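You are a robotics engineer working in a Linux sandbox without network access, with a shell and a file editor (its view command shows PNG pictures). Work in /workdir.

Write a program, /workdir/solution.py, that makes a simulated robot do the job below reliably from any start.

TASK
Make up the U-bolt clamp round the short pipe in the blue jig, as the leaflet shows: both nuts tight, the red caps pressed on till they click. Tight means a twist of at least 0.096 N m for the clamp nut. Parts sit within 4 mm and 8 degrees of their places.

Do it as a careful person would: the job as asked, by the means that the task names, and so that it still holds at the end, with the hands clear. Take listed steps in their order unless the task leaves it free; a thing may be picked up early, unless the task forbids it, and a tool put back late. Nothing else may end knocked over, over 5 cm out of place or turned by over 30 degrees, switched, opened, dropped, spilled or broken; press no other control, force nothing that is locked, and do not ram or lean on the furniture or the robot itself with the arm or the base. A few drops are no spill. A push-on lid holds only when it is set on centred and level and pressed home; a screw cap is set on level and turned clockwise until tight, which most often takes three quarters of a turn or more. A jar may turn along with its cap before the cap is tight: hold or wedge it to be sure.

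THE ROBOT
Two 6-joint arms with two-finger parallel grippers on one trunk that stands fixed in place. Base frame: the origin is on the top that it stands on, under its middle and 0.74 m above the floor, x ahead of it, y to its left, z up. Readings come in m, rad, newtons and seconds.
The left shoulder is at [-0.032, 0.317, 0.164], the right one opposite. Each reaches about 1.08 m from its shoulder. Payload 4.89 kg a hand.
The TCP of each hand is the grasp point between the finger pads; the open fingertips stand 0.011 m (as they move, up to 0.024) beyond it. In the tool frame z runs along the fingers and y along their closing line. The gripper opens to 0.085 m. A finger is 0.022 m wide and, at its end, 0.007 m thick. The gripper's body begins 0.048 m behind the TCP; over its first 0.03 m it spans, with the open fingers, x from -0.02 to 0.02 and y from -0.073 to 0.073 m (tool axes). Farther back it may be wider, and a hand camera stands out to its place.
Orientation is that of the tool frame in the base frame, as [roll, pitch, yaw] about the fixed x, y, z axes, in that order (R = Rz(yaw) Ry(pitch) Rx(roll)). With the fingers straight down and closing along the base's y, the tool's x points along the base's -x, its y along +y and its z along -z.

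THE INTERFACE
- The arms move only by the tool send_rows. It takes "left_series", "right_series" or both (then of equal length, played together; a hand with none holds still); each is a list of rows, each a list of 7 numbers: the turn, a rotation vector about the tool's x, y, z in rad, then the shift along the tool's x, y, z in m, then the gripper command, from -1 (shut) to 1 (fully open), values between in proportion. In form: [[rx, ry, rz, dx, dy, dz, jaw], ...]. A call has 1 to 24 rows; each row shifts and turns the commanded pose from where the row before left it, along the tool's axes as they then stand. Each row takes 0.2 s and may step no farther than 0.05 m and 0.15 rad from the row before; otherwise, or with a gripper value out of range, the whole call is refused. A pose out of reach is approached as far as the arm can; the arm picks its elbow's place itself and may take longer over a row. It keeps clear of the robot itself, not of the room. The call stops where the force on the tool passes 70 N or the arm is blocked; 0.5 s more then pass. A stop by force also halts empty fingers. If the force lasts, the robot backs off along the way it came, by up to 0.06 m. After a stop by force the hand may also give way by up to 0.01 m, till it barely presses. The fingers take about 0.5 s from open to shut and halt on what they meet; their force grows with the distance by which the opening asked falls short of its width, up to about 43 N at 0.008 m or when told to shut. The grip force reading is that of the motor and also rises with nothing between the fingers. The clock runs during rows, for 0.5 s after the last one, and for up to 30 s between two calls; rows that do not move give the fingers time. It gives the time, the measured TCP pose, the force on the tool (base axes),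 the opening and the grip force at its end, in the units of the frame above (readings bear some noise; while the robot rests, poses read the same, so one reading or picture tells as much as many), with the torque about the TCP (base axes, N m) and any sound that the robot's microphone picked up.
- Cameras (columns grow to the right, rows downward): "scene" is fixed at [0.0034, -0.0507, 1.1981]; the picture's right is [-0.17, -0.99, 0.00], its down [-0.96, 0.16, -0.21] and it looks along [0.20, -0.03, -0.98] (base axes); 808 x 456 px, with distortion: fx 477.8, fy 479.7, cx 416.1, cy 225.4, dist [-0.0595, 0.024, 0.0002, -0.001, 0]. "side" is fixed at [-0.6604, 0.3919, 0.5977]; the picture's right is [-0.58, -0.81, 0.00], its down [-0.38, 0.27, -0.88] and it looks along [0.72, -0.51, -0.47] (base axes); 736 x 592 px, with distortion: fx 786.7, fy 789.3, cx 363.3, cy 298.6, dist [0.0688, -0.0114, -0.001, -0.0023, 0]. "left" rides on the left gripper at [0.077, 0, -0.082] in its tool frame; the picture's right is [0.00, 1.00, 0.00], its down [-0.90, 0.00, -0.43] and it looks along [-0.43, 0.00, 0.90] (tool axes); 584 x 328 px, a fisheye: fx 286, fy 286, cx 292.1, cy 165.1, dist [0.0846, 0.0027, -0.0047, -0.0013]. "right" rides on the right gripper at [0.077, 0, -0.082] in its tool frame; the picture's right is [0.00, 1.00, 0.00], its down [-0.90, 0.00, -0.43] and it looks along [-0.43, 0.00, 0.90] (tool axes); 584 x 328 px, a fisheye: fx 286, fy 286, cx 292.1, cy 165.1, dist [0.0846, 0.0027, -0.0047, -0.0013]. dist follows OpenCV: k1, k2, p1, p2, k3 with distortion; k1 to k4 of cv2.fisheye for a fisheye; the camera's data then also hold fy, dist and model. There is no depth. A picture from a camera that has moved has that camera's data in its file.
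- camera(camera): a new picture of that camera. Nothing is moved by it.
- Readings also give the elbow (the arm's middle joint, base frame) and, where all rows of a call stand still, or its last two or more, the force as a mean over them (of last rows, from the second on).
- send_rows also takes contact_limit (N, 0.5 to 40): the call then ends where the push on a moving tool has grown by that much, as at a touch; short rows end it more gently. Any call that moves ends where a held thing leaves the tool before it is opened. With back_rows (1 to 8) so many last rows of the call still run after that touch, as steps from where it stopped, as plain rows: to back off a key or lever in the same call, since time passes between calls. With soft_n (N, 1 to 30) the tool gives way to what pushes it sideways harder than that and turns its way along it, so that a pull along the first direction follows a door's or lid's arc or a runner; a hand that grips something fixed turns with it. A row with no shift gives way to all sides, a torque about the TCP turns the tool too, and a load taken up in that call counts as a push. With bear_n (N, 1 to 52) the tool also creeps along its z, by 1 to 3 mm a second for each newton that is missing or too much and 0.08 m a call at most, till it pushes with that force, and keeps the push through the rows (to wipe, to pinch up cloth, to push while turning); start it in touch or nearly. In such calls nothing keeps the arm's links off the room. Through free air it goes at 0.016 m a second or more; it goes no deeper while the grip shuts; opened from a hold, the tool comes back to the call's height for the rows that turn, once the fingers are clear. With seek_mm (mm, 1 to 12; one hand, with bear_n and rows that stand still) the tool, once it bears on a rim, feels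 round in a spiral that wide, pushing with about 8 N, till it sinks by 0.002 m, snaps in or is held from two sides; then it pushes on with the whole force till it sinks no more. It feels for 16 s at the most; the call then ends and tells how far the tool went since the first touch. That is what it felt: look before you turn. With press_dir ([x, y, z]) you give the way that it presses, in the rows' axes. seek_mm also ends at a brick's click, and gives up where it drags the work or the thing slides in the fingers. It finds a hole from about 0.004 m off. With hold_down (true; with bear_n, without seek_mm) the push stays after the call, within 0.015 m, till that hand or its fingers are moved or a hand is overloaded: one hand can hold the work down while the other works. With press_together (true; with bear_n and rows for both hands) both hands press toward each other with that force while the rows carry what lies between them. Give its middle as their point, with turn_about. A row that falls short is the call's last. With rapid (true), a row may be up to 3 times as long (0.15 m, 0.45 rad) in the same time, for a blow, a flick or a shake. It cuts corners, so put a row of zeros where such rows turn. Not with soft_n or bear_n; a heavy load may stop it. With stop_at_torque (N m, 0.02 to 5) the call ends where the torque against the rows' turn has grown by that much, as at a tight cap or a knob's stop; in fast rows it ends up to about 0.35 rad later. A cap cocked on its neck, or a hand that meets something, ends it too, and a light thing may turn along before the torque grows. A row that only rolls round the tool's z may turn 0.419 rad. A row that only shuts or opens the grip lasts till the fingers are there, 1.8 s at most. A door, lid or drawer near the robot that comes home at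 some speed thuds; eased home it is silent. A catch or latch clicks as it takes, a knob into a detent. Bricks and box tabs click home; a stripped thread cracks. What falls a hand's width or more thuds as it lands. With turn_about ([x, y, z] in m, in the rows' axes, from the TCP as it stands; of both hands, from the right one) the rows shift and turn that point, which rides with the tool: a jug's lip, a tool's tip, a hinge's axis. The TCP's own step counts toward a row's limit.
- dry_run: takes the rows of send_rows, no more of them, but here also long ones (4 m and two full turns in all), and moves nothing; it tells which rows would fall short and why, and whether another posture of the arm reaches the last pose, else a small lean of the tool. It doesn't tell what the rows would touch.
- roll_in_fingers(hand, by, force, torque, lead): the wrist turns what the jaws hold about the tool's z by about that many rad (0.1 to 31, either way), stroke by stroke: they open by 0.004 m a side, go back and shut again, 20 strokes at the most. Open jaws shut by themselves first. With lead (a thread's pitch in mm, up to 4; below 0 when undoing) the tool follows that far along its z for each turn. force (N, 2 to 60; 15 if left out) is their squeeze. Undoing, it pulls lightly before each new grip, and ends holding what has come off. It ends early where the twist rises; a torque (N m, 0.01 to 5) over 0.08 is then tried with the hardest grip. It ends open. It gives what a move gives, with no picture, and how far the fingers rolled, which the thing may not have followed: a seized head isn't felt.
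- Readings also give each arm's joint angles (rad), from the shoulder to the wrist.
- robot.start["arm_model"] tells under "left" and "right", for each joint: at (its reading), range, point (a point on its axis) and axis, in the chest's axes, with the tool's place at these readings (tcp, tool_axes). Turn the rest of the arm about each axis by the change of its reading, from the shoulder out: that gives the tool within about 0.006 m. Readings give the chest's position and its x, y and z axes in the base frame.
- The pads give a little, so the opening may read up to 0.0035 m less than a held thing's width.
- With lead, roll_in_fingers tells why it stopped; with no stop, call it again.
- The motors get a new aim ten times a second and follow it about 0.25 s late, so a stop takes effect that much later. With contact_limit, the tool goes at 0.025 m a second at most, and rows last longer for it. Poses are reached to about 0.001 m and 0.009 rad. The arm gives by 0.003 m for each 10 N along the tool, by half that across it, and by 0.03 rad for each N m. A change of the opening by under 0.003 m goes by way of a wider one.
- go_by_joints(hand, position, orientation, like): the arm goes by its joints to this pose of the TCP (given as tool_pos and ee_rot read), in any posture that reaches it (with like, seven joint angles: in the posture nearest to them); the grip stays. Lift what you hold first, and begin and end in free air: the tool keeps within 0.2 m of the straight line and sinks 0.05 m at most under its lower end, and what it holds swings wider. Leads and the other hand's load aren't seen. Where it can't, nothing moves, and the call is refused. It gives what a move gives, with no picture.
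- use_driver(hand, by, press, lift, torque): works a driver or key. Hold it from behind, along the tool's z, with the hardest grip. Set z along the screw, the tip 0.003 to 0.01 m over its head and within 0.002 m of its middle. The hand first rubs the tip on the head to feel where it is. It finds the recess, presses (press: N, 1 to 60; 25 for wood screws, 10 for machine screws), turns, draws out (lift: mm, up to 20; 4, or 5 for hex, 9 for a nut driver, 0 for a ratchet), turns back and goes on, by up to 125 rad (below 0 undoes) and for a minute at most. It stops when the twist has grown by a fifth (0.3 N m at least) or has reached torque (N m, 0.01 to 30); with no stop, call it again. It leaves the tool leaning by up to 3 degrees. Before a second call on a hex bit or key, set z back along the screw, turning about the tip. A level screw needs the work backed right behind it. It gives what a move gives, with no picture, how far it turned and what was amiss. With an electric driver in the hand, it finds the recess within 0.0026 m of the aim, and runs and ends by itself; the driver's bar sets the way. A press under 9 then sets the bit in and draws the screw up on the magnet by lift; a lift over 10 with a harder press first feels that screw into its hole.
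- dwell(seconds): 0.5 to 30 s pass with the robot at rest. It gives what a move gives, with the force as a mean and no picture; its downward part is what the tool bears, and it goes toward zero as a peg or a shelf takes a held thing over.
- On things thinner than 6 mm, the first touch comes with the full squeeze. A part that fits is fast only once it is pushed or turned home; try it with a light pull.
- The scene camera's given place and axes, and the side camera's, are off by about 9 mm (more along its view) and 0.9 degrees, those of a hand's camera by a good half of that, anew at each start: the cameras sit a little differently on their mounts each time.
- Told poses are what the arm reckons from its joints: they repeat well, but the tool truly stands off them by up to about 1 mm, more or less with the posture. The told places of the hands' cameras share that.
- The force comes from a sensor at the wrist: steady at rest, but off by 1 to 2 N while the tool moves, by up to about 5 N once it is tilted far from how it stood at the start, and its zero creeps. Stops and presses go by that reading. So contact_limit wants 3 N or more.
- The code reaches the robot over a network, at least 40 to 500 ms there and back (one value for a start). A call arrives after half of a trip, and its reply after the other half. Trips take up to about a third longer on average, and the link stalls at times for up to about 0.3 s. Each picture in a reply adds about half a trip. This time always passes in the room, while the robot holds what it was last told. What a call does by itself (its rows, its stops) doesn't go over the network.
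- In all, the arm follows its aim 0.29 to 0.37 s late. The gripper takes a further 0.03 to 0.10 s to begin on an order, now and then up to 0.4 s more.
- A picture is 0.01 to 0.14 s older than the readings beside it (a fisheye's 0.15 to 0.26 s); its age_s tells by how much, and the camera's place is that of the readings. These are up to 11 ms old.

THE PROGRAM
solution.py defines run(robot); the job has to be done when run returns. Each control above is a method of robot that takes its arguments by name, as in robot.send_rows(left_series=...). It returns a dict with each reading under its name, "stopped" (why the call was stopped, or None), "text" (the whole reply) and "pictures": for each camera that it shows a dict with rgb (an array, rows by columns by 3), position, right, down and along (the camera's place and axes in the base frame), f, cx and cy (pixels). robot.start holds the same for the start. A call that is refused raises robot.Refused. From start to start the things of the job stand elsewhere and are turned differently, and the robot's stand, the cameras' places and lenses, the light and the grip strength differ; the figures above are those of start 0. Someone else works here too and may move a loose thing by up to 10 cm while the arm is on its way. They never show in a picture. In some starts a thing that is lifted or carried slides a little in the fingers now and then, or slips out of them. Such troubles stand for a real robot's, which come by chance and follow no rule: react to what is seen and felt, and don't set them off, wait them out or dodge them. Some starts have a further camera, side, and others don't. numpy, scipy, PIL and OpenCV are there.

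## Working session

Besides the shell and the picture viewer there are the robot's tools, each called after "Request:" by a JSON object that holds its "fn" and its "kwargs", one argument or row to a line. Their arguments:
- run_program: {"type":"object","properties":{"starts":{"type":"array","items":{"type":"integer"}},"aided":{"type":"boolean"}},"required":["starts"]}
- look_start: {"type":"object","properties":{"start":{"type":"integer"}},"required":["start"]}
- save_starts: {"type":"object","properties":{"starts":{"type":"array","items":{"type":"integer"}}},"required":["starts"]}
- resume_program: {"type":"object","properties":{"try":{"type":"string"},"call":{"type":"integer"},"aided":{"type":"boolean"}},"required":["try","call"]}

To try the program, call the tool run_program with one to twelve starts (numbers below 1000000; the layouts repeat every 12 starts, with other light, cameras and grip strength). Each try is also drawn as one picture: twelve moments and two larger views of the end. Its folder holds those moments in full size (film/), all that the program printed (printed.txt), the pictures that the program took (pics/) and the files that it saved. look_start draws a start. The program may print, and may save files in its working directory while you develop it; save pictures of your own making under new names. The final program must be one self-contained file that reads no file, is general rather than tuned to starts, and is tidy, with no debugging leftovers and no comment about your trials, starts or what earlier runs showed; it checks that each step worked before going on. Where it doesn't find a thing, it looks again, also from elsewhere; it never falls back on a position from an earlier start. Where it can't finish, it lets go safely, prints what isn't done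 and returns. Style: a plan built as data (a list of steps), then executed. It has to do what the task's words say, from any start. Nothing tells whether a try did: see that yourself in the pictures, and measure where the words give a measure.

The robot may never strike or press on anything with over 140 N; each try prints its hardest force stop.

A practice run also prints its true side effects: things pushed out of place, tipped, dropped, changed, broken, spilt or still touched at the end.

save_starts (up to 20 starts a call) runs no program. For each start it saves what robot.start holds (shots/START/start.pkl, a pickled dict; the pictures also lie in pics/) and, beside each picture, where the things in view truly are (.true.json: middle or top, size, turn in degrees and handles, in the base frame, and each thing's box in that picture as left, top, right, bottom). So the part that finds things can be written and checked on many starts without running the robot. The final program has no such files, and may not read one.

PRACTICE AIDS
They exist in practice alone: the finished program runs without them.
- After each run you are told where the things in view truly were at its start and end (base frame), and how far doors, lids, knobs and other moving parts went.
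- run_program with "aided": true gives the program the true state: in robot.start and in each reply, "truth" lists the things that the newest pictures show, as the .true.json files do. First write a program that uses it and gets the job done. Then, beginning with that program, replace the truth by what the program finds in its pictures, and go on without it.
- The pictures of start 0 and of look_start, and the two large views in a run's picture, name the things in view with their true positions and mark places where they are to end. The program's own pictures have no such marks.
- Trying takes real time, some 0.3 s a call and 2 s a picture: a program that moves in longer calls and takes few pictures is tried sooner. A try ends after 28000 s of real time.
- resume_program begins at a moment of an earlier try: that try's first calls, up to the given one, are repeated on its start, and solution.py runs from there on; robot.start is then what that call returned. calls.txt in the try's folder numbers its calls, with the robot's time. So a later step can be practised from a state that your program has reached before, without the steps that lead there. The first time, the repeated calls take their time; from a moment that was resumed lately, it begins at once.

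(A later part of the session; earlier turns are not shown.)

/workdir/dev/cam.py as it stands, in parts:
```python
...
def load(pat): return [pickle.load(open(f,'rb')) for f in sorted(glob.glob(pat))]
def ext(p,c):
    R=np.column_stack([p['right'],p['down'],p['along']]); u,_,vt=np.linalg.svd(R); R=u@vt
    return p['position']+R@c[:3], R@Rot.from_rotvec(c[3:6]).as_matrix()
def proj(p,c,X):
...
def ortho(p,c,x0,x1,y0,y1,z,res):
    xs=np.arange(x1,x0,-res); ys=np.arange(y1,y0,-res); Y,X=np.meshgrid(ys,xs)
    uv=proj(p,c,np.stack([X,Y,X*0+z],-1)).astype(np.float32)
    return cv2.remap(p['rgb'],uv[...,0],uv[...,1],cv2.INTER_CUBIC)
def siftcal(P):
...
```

View /workdir/pics/m0.png

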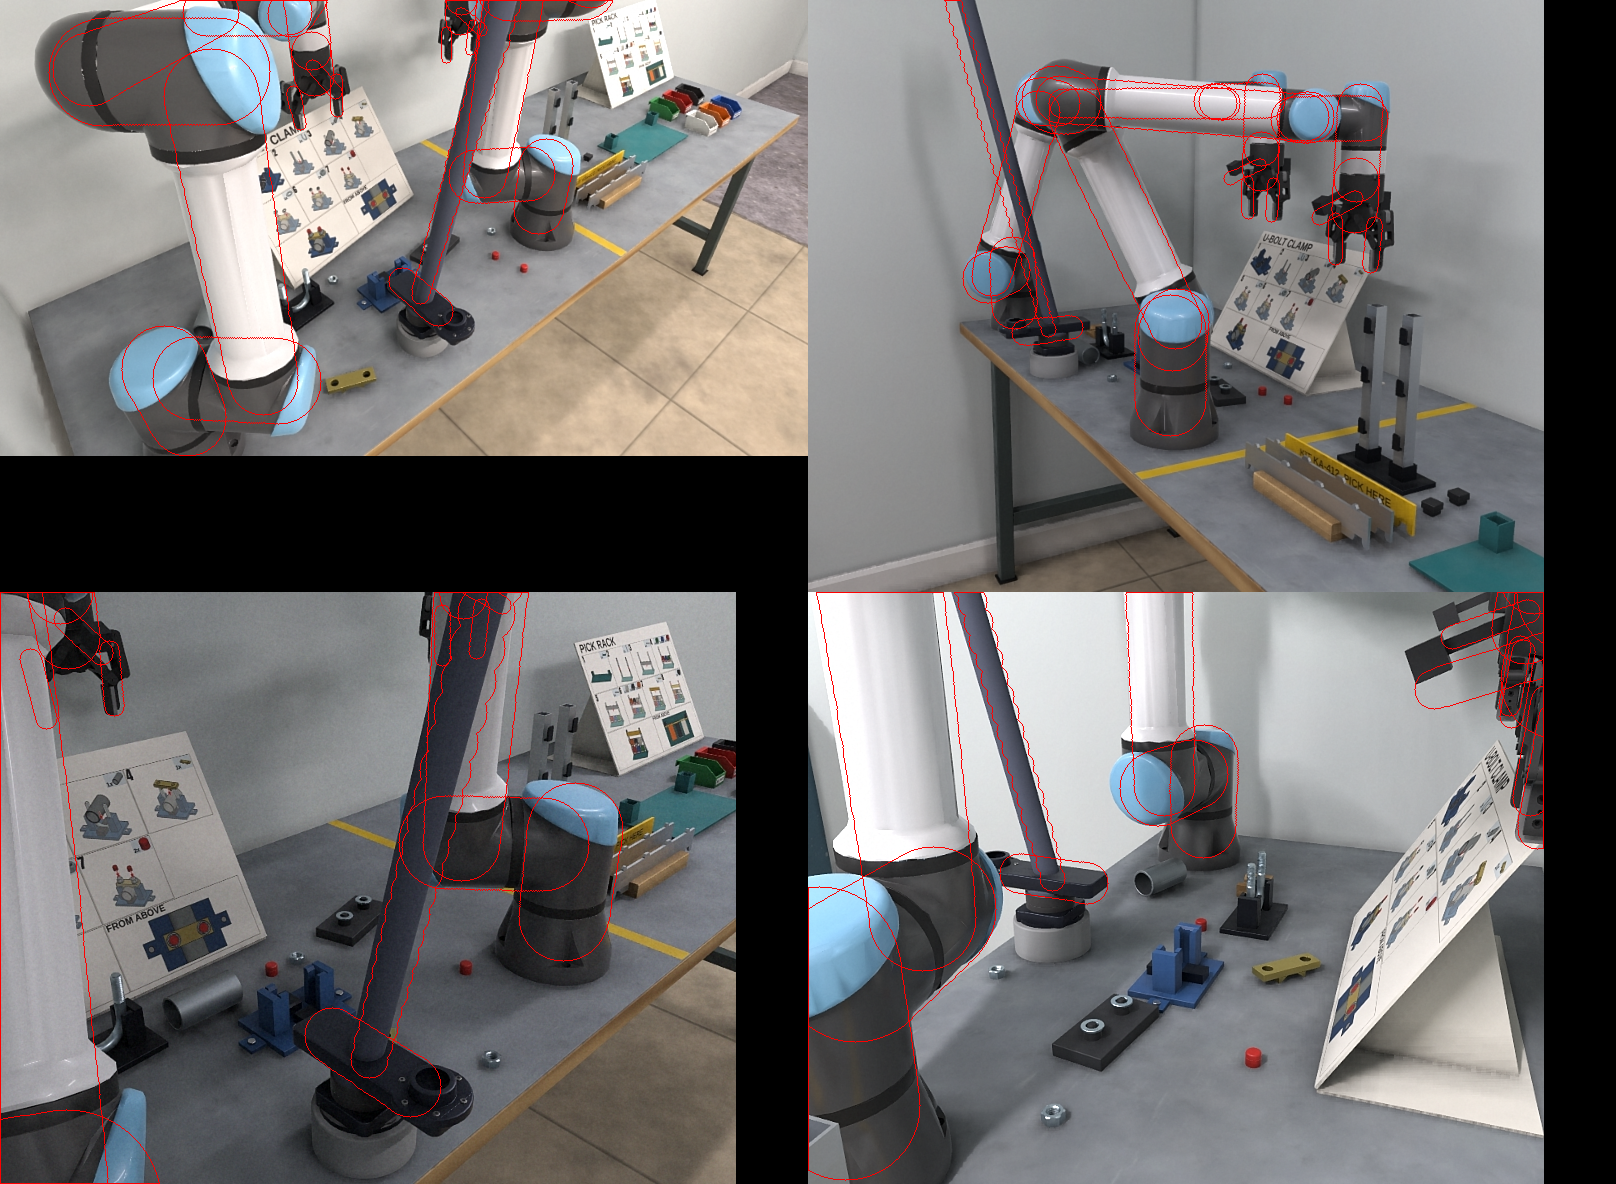

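```bash
cd /workdir; cat > /tmp/a.py <<'E'
import sys; sys.path.insert(0,'/workdir/dev')
from cam import *
P=load('runs/004_start0/shot0[01]*.pkl')+load('runs/003_start0/shot00[0-7].pkl'); c=siftcal(P); np.save('/tmp/c0.npy',c)
ims=[]
def grid(im,x1,y1,res,cx,cy):
    im=np.clip(im[...,::-1]*1.5,0,255).astype(np.uint8).copy()
    for x in np.arange(-0.1,0.1,0.01):
        for y in np.arange(-0.1,0.1,0.01): cv2.circle(im,(round((y1-cy-y)/res),round((x1-cx-x)/res)),1 if abs(x)+abs(y)>0.001 else 3,(0,0,255),-1)
    return im[:500,:850]
for i,z in[(7,0.008),(0,0.008),(7,0.058),(0,0.058),(7,0.02),(4,0.02)]:
    ims.append(grid(ortho(P[i],c,0.089,0.19,-0.116,0.055,z,0.0002),0.19,0.055,0.0002,0.14,-0.03))
cv2.imwrite('pics/m0.png',np.vstack([np.hstack(ims[i:i+2]) for i in range(0,6,2)]))
ims=[cv2.resize(np.clip(P[i]['rgb'][y:y+h,x:x+w,::-1]*1.6,0,255).astype(np.uint8),(850,600),interpolation=cv2.INTER_CUBIC) for i,x,y,w,h in[(9,190,70,212,150),(14,360,30,212,150),(9,420,0,113,80),(9,30,120,170,120)]]
cv2.imwrite('pics/m1.png',np.vstack([np.hstack(ims[i:i+2]) for i in range(0,4,2)]))
E
python3 /tmp/a.py
```

```text
9521 2774 10.947231409970687 [ 0.0001 -0.0018  0.0047  0.      0.0011  0.0016]
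```

View /workdir/pics/m0.png

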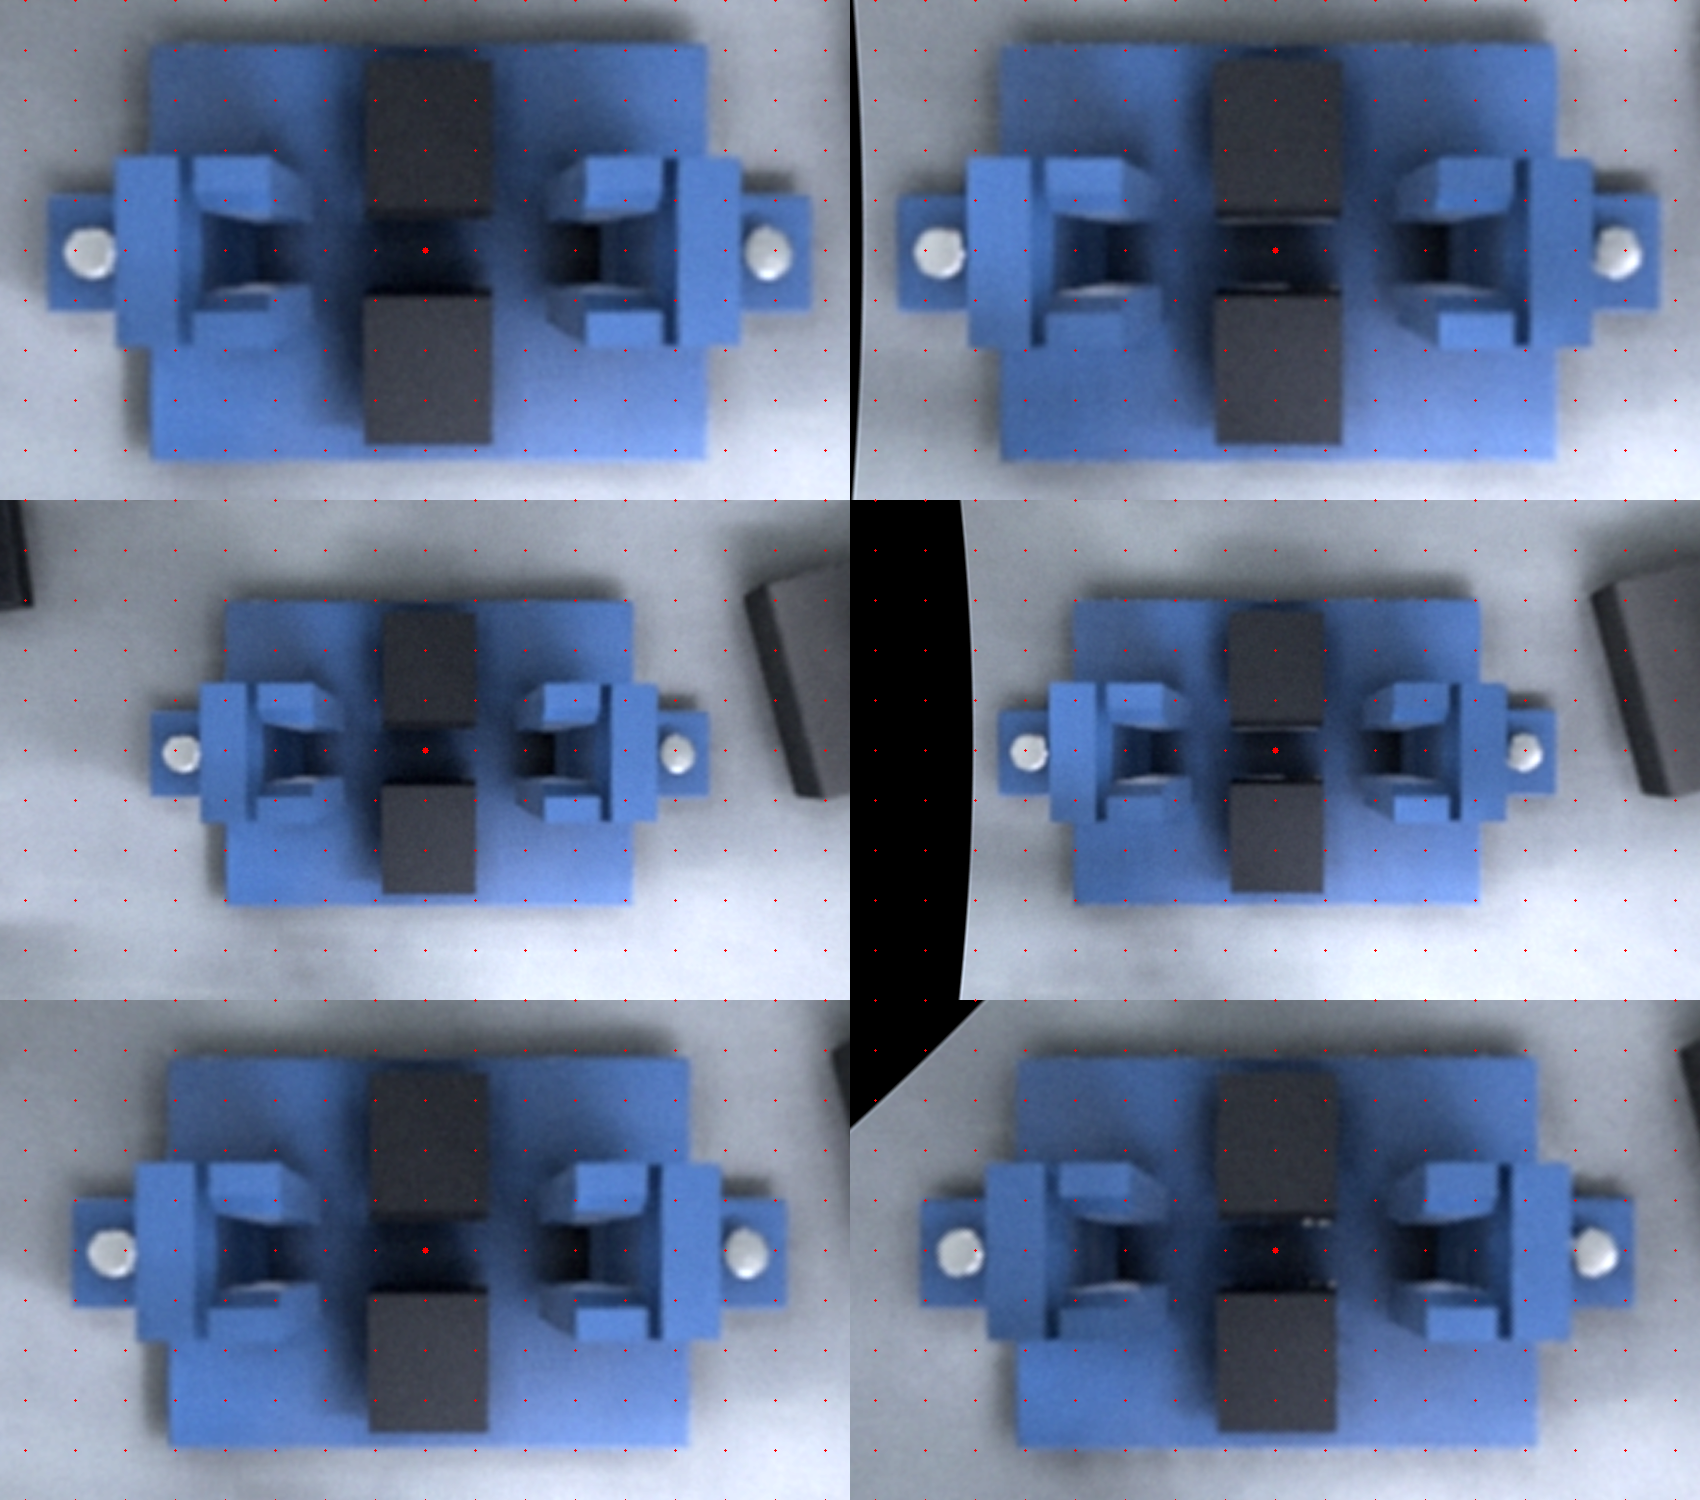

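View /workdir/pics/m1.png

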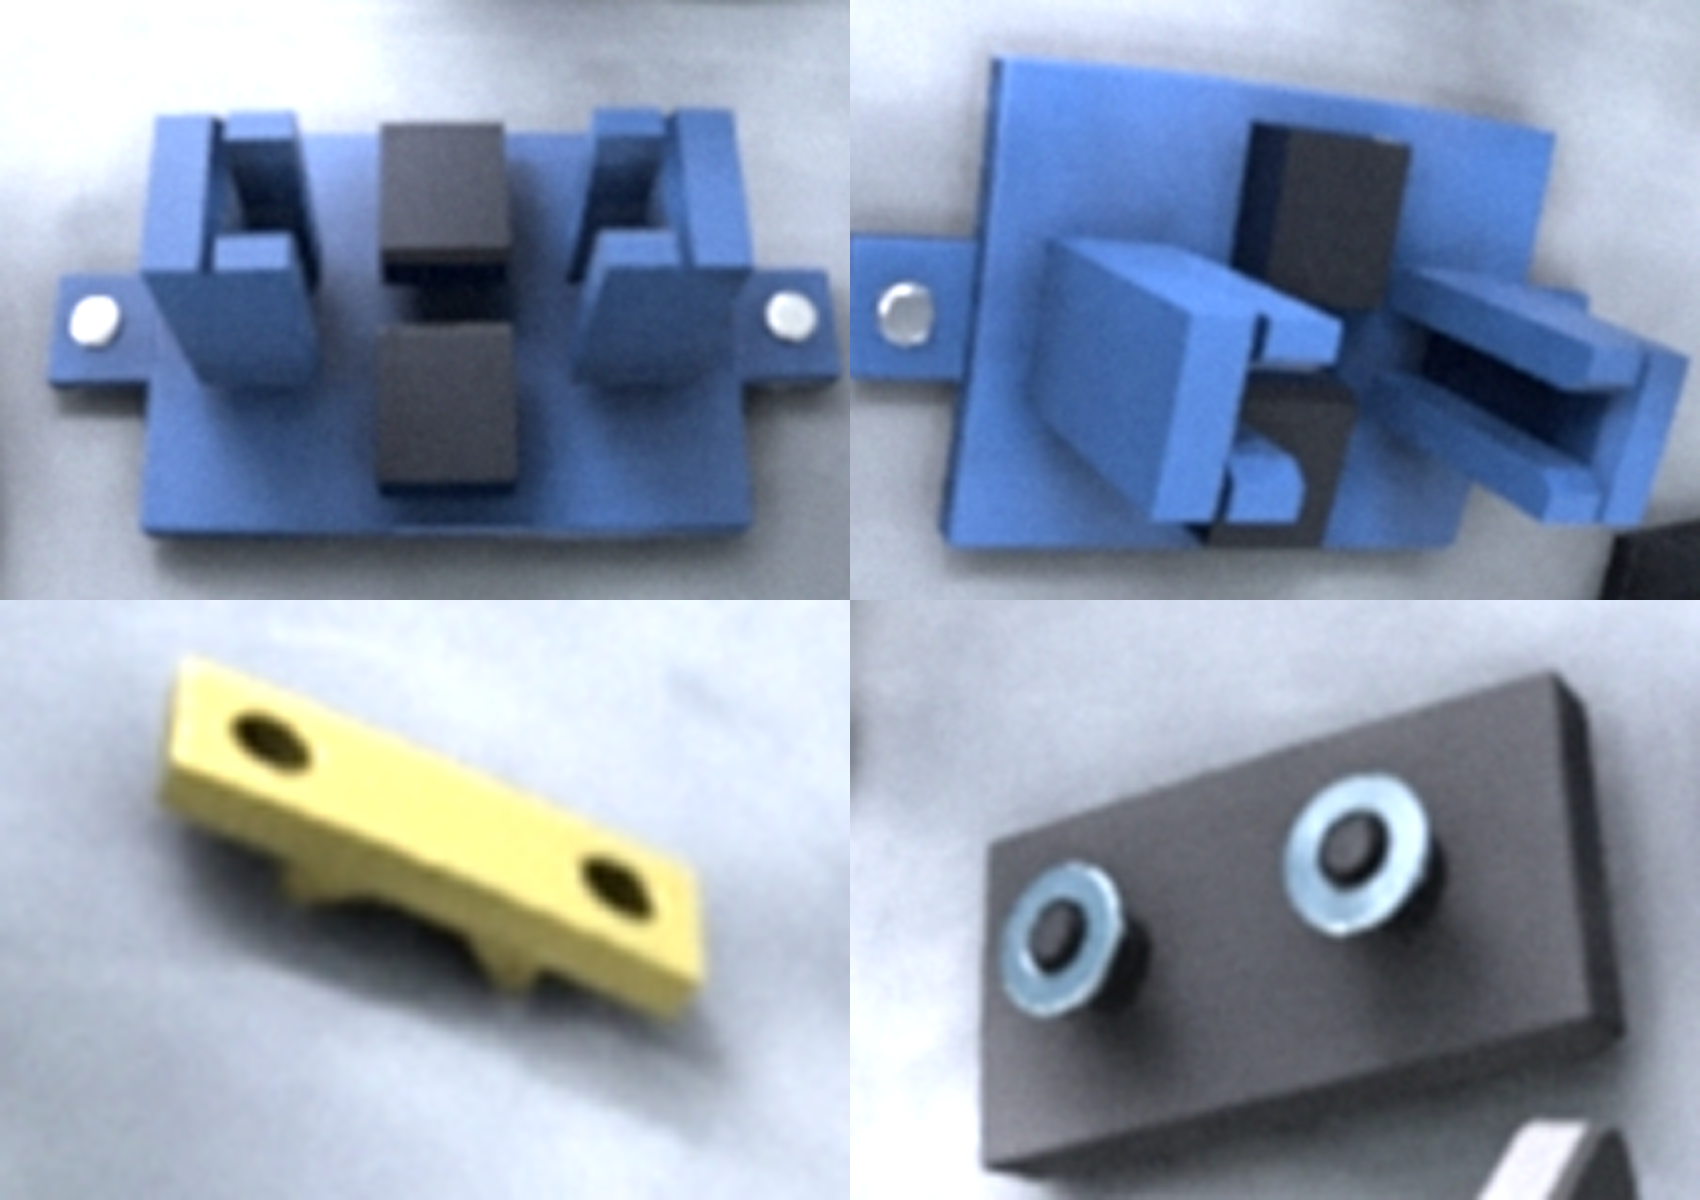

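```bash
mkdir -p /workdir/src; cd /workdir; cat > /tmp/jigfit.py <<'E'
import sys; sys.path.insert(0,'/workdir/dev')
from cam import *
np.set_printoptions(precision=3,suppress=True,linewidth=170)
P=load('runs/004_start0/shot02[2-5].pkl')
for p in P: print(p['position']*1000,p['along']*1000,p['right']*1000,p['tool'][0]*1000)
P=load('runs/004_start0/shot00*.pkl')+load('runs/004_start0/shot01[0-4].pkl')+load('runs/003_start0/shot00[0-7].pkl')
M=[]
for p in P:
    t,R=ext(p,np.zeros(6)); M.append(np.r_[p['tool'][1].T@(t-p['tool'][0]),Rot.from_matrix(p['tool'][1].T@R).as_euler('zyx')]*1000)
print(np.mean(M,0),np.std(M,0))
names='px py pz tx ty tz wx wy0 wy1 wz cx0 cy0 ax0 ax1 ay az by br bz'.split()
d0=np.array([42,56,7,12,78,4,14,36.8,46,58,8.5,23,7,36,12,20,68,5,7.])
def model(d):
    g=dict(zip(names,d)); L=[];B=[]
    def line(a,b,n): 
        a,b=np.array(a,float),np.array(b,float); t=np.linspace(.15,.85,n)[:,None]; L.append(np.hstack([a+(b-a)*t,np.tile((b-a)/np.linalg.norm(b-a),(n,1))]))
    px,py,pz,tx,ty,tz,wx,wy0,wy1,wz,cx0,cy0,ax0,ax1,ay,az,by,br,bz=d
    for s in(1,-1):
        line([s*px,-py,pz],[s*px,py,pz],24)
        line([-tx,s*ty,tz],[tx,s*ty,tz],6); line([-wx,s*wy1,wz],[wx,s*wy1,wz],8); line([s*ax1,-ay,az],[s*ax1,ay,az],6);line([s*ax0,-ay,az],[s*ax0,ay,az],4)
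        line([-wx,s*wy0,wz],[wx,s*wy0,wz],4)
        a=np.arange(10)*np.pi/5; L.append(np.c_[br*np.cos(a),s*by+br*np.sin(a),bz+0*a,-np.sin(a),np.cos(a),0*a])
        B+=[([-wx,s*wy0,0],[wx,s*wy1,wz]),([s*ax0,-ay,0],[s*ax1,ay,az])]
        for r in(1,-1):
            line([r*tx,s*py,pz],[r*px,s*py,pz],8); line([r*tx,s*py,tz],[r*tx,s*ty,tz],5); line([r*wx,s*cy0,wz],[r*wx,s*wy1,wz],6)
            line([r*cx0,s*cy0,wz],[r*wx,s*cy0,wz],2); line([r*cx0,s*cy0,wz],[r*cx0,s*34,wz],2); line([s*ax0,r*ay,az],[s*ax1,r*ay,az],7)
            B.append(([r*6.5,s*cy0,0],[r*wx,s*wy0,wz-3]))
    L=np.vstack(L); return L[:,:3],L[:,3:],B
def vis(X,B,eye):
    ok=np.ones(len(X),bool); D=eye-X
    for a,b in B:
        lo,hi=np.minimum(a,b)+.2,np.maximum(a,b)-.2
        t0,t1=(lo-X)/D,(hi-X)/D; n=np.minimum(t0,t1).max(1); f=np.maximum(t0,t1).min(1); ok&=~((n<f)&(f>0))
    return ok
def world(x,X): return Rot.from_rotvec([0,0,x[9]]).apply(X/1000)+[x[7],x[8],0]
x=np.r_[np.load('/tmp/c0.npy'),0,0.1395,-0.0307,0,d0/1000]
for reach in(4,3,2,1.5,1.5):
    X,T,B=model(x[10:]*1000); O=[]
    for p in P:
        eye=(ext(p,x[:7])[0]-[x[7],x[8],0])*1000; uv=proj(p,x[:7],world(x,X)); t=proj(p,x[:7],world(x,X+T*.1))-uv; n=t[:,::-1]*[1,-1]; n/=np.linalg.norm(n,axis=1)[:,None]
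        s=np.arange(-reach-1,reach+1.01,.5); G=(uv[:,None]+s[None,:,None]*n[:,None]).astype(np.float32)
        im=cv2.GaussianBlur(p['rgb'].astype(np.float32),(0,0),.6); pr=cv2.remap(im,G[...,0],G[...,1],cv2.INTER_CUBIC); g=np.linalg.norm(pr[:,2:]-pr[:,:-2],axis=2); s=s[1:-1]
        k=g[:,1:-1].argmax(1)+1; i=np.arange(len(k)); a,b,c=g[i,k-1],g[i,k],g[i,k+1]; off=s[k]+.25*(a-c)/np.minimum(a-2*b+c,-1e-6)
        ok=vis(X,B,eye)&(b>=a)&(b>=c)&(b>8)&(uv[:,1]>5)&(uv[:,1]<218)&(uv[:,0]>5)&(uv[:,0]<578); O.append((ok,n[ok],(uv+off[:,None]*n)[ok]))
    def f(x,split=False):
        W=world(x,model(x[10:]*1000)[0]); r=[np.sum((proj(p,x[:7],W[ok])-t)*n,1) for p,(ok,n,t) in zip(P,O)]
        return r if split else np.concatenate(r)
    x=least_squares(f,x,loss='cauchy',f_scale=reach/5,x_scale=0.001).x
    print(x[:10]*1000,np.median(np.abs(f(x))))
print({k:round(float(v*1000),1) for k,v in zip(names,x[10:])}); np.save('/tmp/c0.npy',x[:6])
for r,(ok,n,t) in zip(f(x,1),O):
    m=np.abs(r)<1; print(np.linalg.lstsq(n[m],r[m],rcond=None)[0].round(2),end=' ')
E
python3 /tmp/jigfit.py
```

```text
[121.6  98.6 380.5] [ 430.9    2.3 -902.3] [  -1.6 1000.     1.7] [198.9  99.5 299.5]
[121.5  98.6 380.5] [ 430.9    2.3 -902.3] [  -1.6 1000.     1.7] [198.9  99.5 299.4]
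[121.5  98.6 380.5] [ 430.9    2.3 -902.3] [  -1.6 1000.     1.7] [198.9  99.5 299.4]
[121.6  98.6 380.4] [ 430.8    2.3 -902.4] [  -1.6 1000.     1.7] [198.9  99.5 299.4]
[  76.875   -0.397  -81.032 1571.566 -445.063    0.185] [0.613 0.409 0.199 0.954 0.948 0.888]
[  0.259  -1.776   4.199  -1.258   0.749   1.32    1.696 139.563 -30.571   1.014] 0.3072699990006508
[  0.267  -1.769   4.038  -1.188   0.65    1.516   2.639 139.572 -30.567   0.649] 0.29680669189185954
[  0.287  -1.757   3.997  -1.086   0.513   1.692   2.993 139.575 -30.56    0.436] 0.2832030902672857
[  0.301  -1.743   3.868  -0.991   0.421   1.761   3.493 139.575 -30.556   0.347] 0.27489745008605415
[  0.302  -1.752   3.872  -1.041   0.413   1.805   3.467 139.576 -30.555   0.296] 0.2751392100952783
{'px': 41.8, 'py': 55.8, 'pz': 7.3, 'tx': 12.0, 'ty': 78.2, 'tz': 3.5, 'wx': 14.1, 'wy0': 36.8, 'wy1': 46.1, 'wz': 57.1, 'cx0': 8.8, 'cy0': 23.4, 'ax0': 8.3, 'ax1': 36.0, 'ay': 12.1, 'az': 20.1, 'by': 68.0, 'br': 4.9, 'bz': 7.5}
[-0.07 -0.32] [0.14 0.11] [ 0.16 -0.25] [ 0.1  -0.15] [ 0.11 -0.08] [ 0.07 -0.37] [-0.08  0.38] [ 0.08 -0.24] [-0.17 -0.02] [-0.28  0.28] [0.22 0.05] [-0.01  0.13] [-0.04  0.18] [0.44 0.05] [-0.04 -0.17] [0.06 0.22] [ 0.03 -0.15] [0.07 0.14] [-0.1  -0.15] [-0.11  0.1 ] [-0.06  0.29] [0.22 0.2 ] [-0.18 -0.11] 
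```

```bash
cd /workdir; cat > /tmp/a.py <<'E'
import sys; sys.path.insert(0,'/workdir/dev')
from cam import *; from kin import *
np.set_printoptions(precision=2,suppress=True,linewidth=170)
P=load('runs/003_start0/shot*.pkl')+load('runs/004_start0/shot*.pkl')
for p in P[:25]+P[-6:]:
    if 'tool' not in p: continue
    t,R=p['tool']; T,RR,_=fk(p['cam'],np.delete(p['q'],2))
    print(p['cam'],t*1000,R[:,0],(p['position']-t-R@[.077,0,-.082])*1000,(T[0]-t)*1000)
for j in range(0,20,2):
    d=pickle.load(open(f'shots/{j}/start.pkl','rb'))
    print(j,[(Rot.from_euler('xyz',d[h+'_ee_rot']).inv().apply(d['pictures'][h]['position']-d[h+'_tool_pos'])*1000,Rot.from_euler('xyz',d[h+'_ee_rot']).inv().apply(d['pictures'][h]['along'])*100) for h in SIDE],[d['pictures']['left'][k] for k in('f','cx','cy','dist')],d['pictures']['left']['rgb'].shape)
E
python3 /tmp/a.py | sed 's/array//g'
```

```text
left [199.5  50.8 320. ] [-1. -0. -0.] [-0.25 -0.8  -1.07] [-0.03  0.35 -0.72]
left [200.6  49.4 299.9] [-0.  1.  0.] [-0.51 -0.92 -0.88] [0.7  0.02 0.23]
left [200.3  49.4 299.9] [0.63 0.78 0.  ] [-0.69 -0.56 -0.95] [0.63 0.05 0.23]
left [149.6 -29.6 149.8] [-0.01  1.    0.  ] [ 0.02 -0.27 -1.01] [0.26 0.05 0.36]
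left [150.3 -30.5  90.2] [ 0.  1. -0.] [-0.61 -0.61 -1.31] [-0.52  0.07 -0.23]
left [150.2 -30.6  90. ] [-0.7   0.71 -0.  ] [-0.65 -0.52 -0.91] [-0.42  0.17 -0.03]
left [149.6 -29.5  90.7] [-1. -0.  0.] [-0.65 -0.65 -1.03] [-0.18 -0.26  0.73]
left [150.1 -30.  149.5] [-1.  0.  0.] [-0.6  -0.69 -0.9 ] [ 0.1   0.84 -0.8 ]
left [206.7 146.2 130.3] [-1.  0.  0.] [-0.6  -1.25 -0.9 ] [ 0.55 -0.63  0.72]
left [206.6 145.9 130. ] [-0.  1.  0.] [-0.61 -0.65 -0.73] [-0.33 -0.15 -0.13]
left [295.8 295.1 131.1] [-1. -0. -0.] [-0.37 -0.39 -0.79] [0.58 0.32 0.83]
left [139.8 -79.5  99. ] [0.   0.96 0.29] [-0.48 -0.63 -0.94] [-0.1   0.29  0.15]
left [140.1 -57.7 111.9] [-0.  1.  0.] [-0.75 -0.7  -1.1 ] [-0.44  0.38 -0.39]
left [139.9 -28.5 114.5] [-0.    0.94 -0.34] [-0.65 -1.4  -0.63] [-0.16  0.11 -0.4 ]
left [121.1 -49.9 110.4] [0.7  0.71 0.  ] [-0.56 -0.6  -0.75] [0.36 0.19 0.39]
left [104.8 -66.   99.2] [0.66 0.69 0.29] [-0.64 -0.38 -0.79] [ 0.54 -0.31  0.68]
left [173.9 -67.   98.4] [-0.63  0.71  0.3 ] [-0.68 -0.82 -0.89] [-0.   -0.31  0.65]
left [157.8 -50.2 110.9] [-0.67  0.75  0.  ] [-0.43 -0.82 -1.15] [ 0.75 -0.36  0.31]
left [190.2 -30.6  98.9] [-0.96 -0.    0.29] [-0.67 -0.62 -0.84] [ 0.2  -0.15  0.11]
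left [214.1 -30.2 100.6] [-0.83  0.    0.56] [-0.84 -0.39 -1.04] [-0.1  -0.14 -0.21]
left [226.9 -34.1  99.8] [-0.69  0.01  0.72] [-0.92 -0.52 -0.68] [-0.4  -0.1   0.26]
left [173.    7.9  99.4] [-0.62 -0.72  0.3 ] [-0.63 -0.79 -0.79] [-0.61  0.19 -0.2 ]
left [157.6  -9.2 109.9] [-0.65 -0.76  0.  ] [-0.56 -0.53 -1.25] [ 0.24 -0.44 -0.06]
left [140.   -2.5 110.2] [-0.01 -1.   -0.  ] [-0.62 -0.36 -0.77] [0.19 0.22 0.32]
left [139.8 -35.4 115.1] [-0.02 -0.92 -0.39] [-0.37 -0.13 -0.83] [-0.1   0.08 -0.08]
left [198.9  99.5 299.4] [-1. -0.  0.] [-0.4  -0.65 -0.9 ] [ 0.02 -0.12 -0.01]
left [198.9  99.5 299.4] [-1. -0.  0.] [-0.3  -0.65 -1.  ] [ 0.02 -0.12 -0.01]
right [ 87.1 165.9 184.4] [-0. -1. -0.] [ 0.59  0.06 -0.64] [-0.47  0.01  0.17]
right [ 87.3 165.8 184.5] [-0.01 -1.   -0.  ] [ 0.69  0.17 -0.74] [-0.67  0.11  0.07]
0 [(([ 77.44,  -0.3 , -81.05]), ([-42.97,  -0.02,  90.3 ])), (([ 76.14,  -0.1 , -81.15]), ([-42.95,  -0.04,  90.31]))] [286.0, 292.1, 165.1, ([ 0.08,  0.  , -0.  , -0.  ])] (328, 584, 3)
2 [(([ 76.4 ,   0.85, -80.8 ]), ([-43.16,   0.02,  90.21])), (([ 77.8,  -0.2, -80.9]), ([-43.08,   0.18,  90.25]))] [286.0, 292.1, 165.1, ([ 0.08,  0.  , -0.  , -0.  ])] (328, 584, 3)
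4 [(([ 77.8 ,   0.68, -80.8 ]), ([-43.06,  -0.07,  90.25])), (([ 76.64,  -0.91, -80.95]), ([-43.06,  -0.06,  90.26]))] [286.0, 292.1, 165.1, ([ 0.08,  0.  , -0.  , -0.  ])] (328, 584, 3)
6 [(([ 76.9,   1.3, -81. ]), ([-42.96,  -0.15,  90.3 ])), (([ 77.34,  -0.24, -80.85]), ([-42.98,  -0.25,  90.3 ]))] [286.0, 292.1, 165.1, ([ 0.08,  0.  , -0.  , -0.  ])] (328, 584, 3)
8 [(([ 77.8 ,   0.79, -80.7 ]), ([-43.02,  -0.04,  90.27])), (([ 77.26,  -0.9 , -80.53]), ([-43.02,  -0.07,  90.27]))] [286.0, 292.1, 165.1, ([ 0.08,  0.  , -0.  , -0.  ])] (328, 584, 3)
10 [(([ 75.4,  -0.2, -80.9]), ([-43.14,  -0.08,  90.21])), (([ 77.4 ,   0.99, -80.7 ]), ([-43.07,   0.03,  90.25]))] [286.0, 292.1, 165.1, ([ 0.08,  0.  , -0.  , -0.  ])] (328, 584, 3)
12 [(([ 77.1 ,  -1.23, -80.9 ]), ([-43.07,   0.12,  90.25])), (([ 75.94,   0.39, -80.75]), ([-42.95,   0.12,  90.31]))] [286.0, 292.1, 165.1, ([ 0.08,  0.  , -0.  , -0.  ])] (328, 584, 3)
14 [(([ 77.4 ,   0.51, -81.  ]), ([-42.96,   0.01,  90.31])), (([ 77.67,  -0.77, -80.94]), ([-43.1 ,  -0.02,  90.23]))] [286.0, 292.1, 165.1, ([ 0.08,  0.  , -0.  , -0.  ])] (328, 584, 3)
16 [(([ 77.7 ,  -0.11, -81.  ]), ([-43.03,   0.1 ,  90.27])), (([ 76.38,  -0.66, -80.61]), ([-42.99,   0.07,  90.28]))] [286.0, 292.1, 165.1, ([ 0.08,  0.  , -0.  , -0.  ])] (328, 584, 3)
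18 [(([ 76.4 ,   1.17, -80.8 ]), ([-43.04,  -0.08,  90.26])), (([ 78.04,   0.1 , -80.56]), ([-43.04,  -0.06,  90.27]))] [286.0, 292.1, 165.1, ([ 0.08,  0.  , -0.  , -0.  ])] (328, 584, 3)
```

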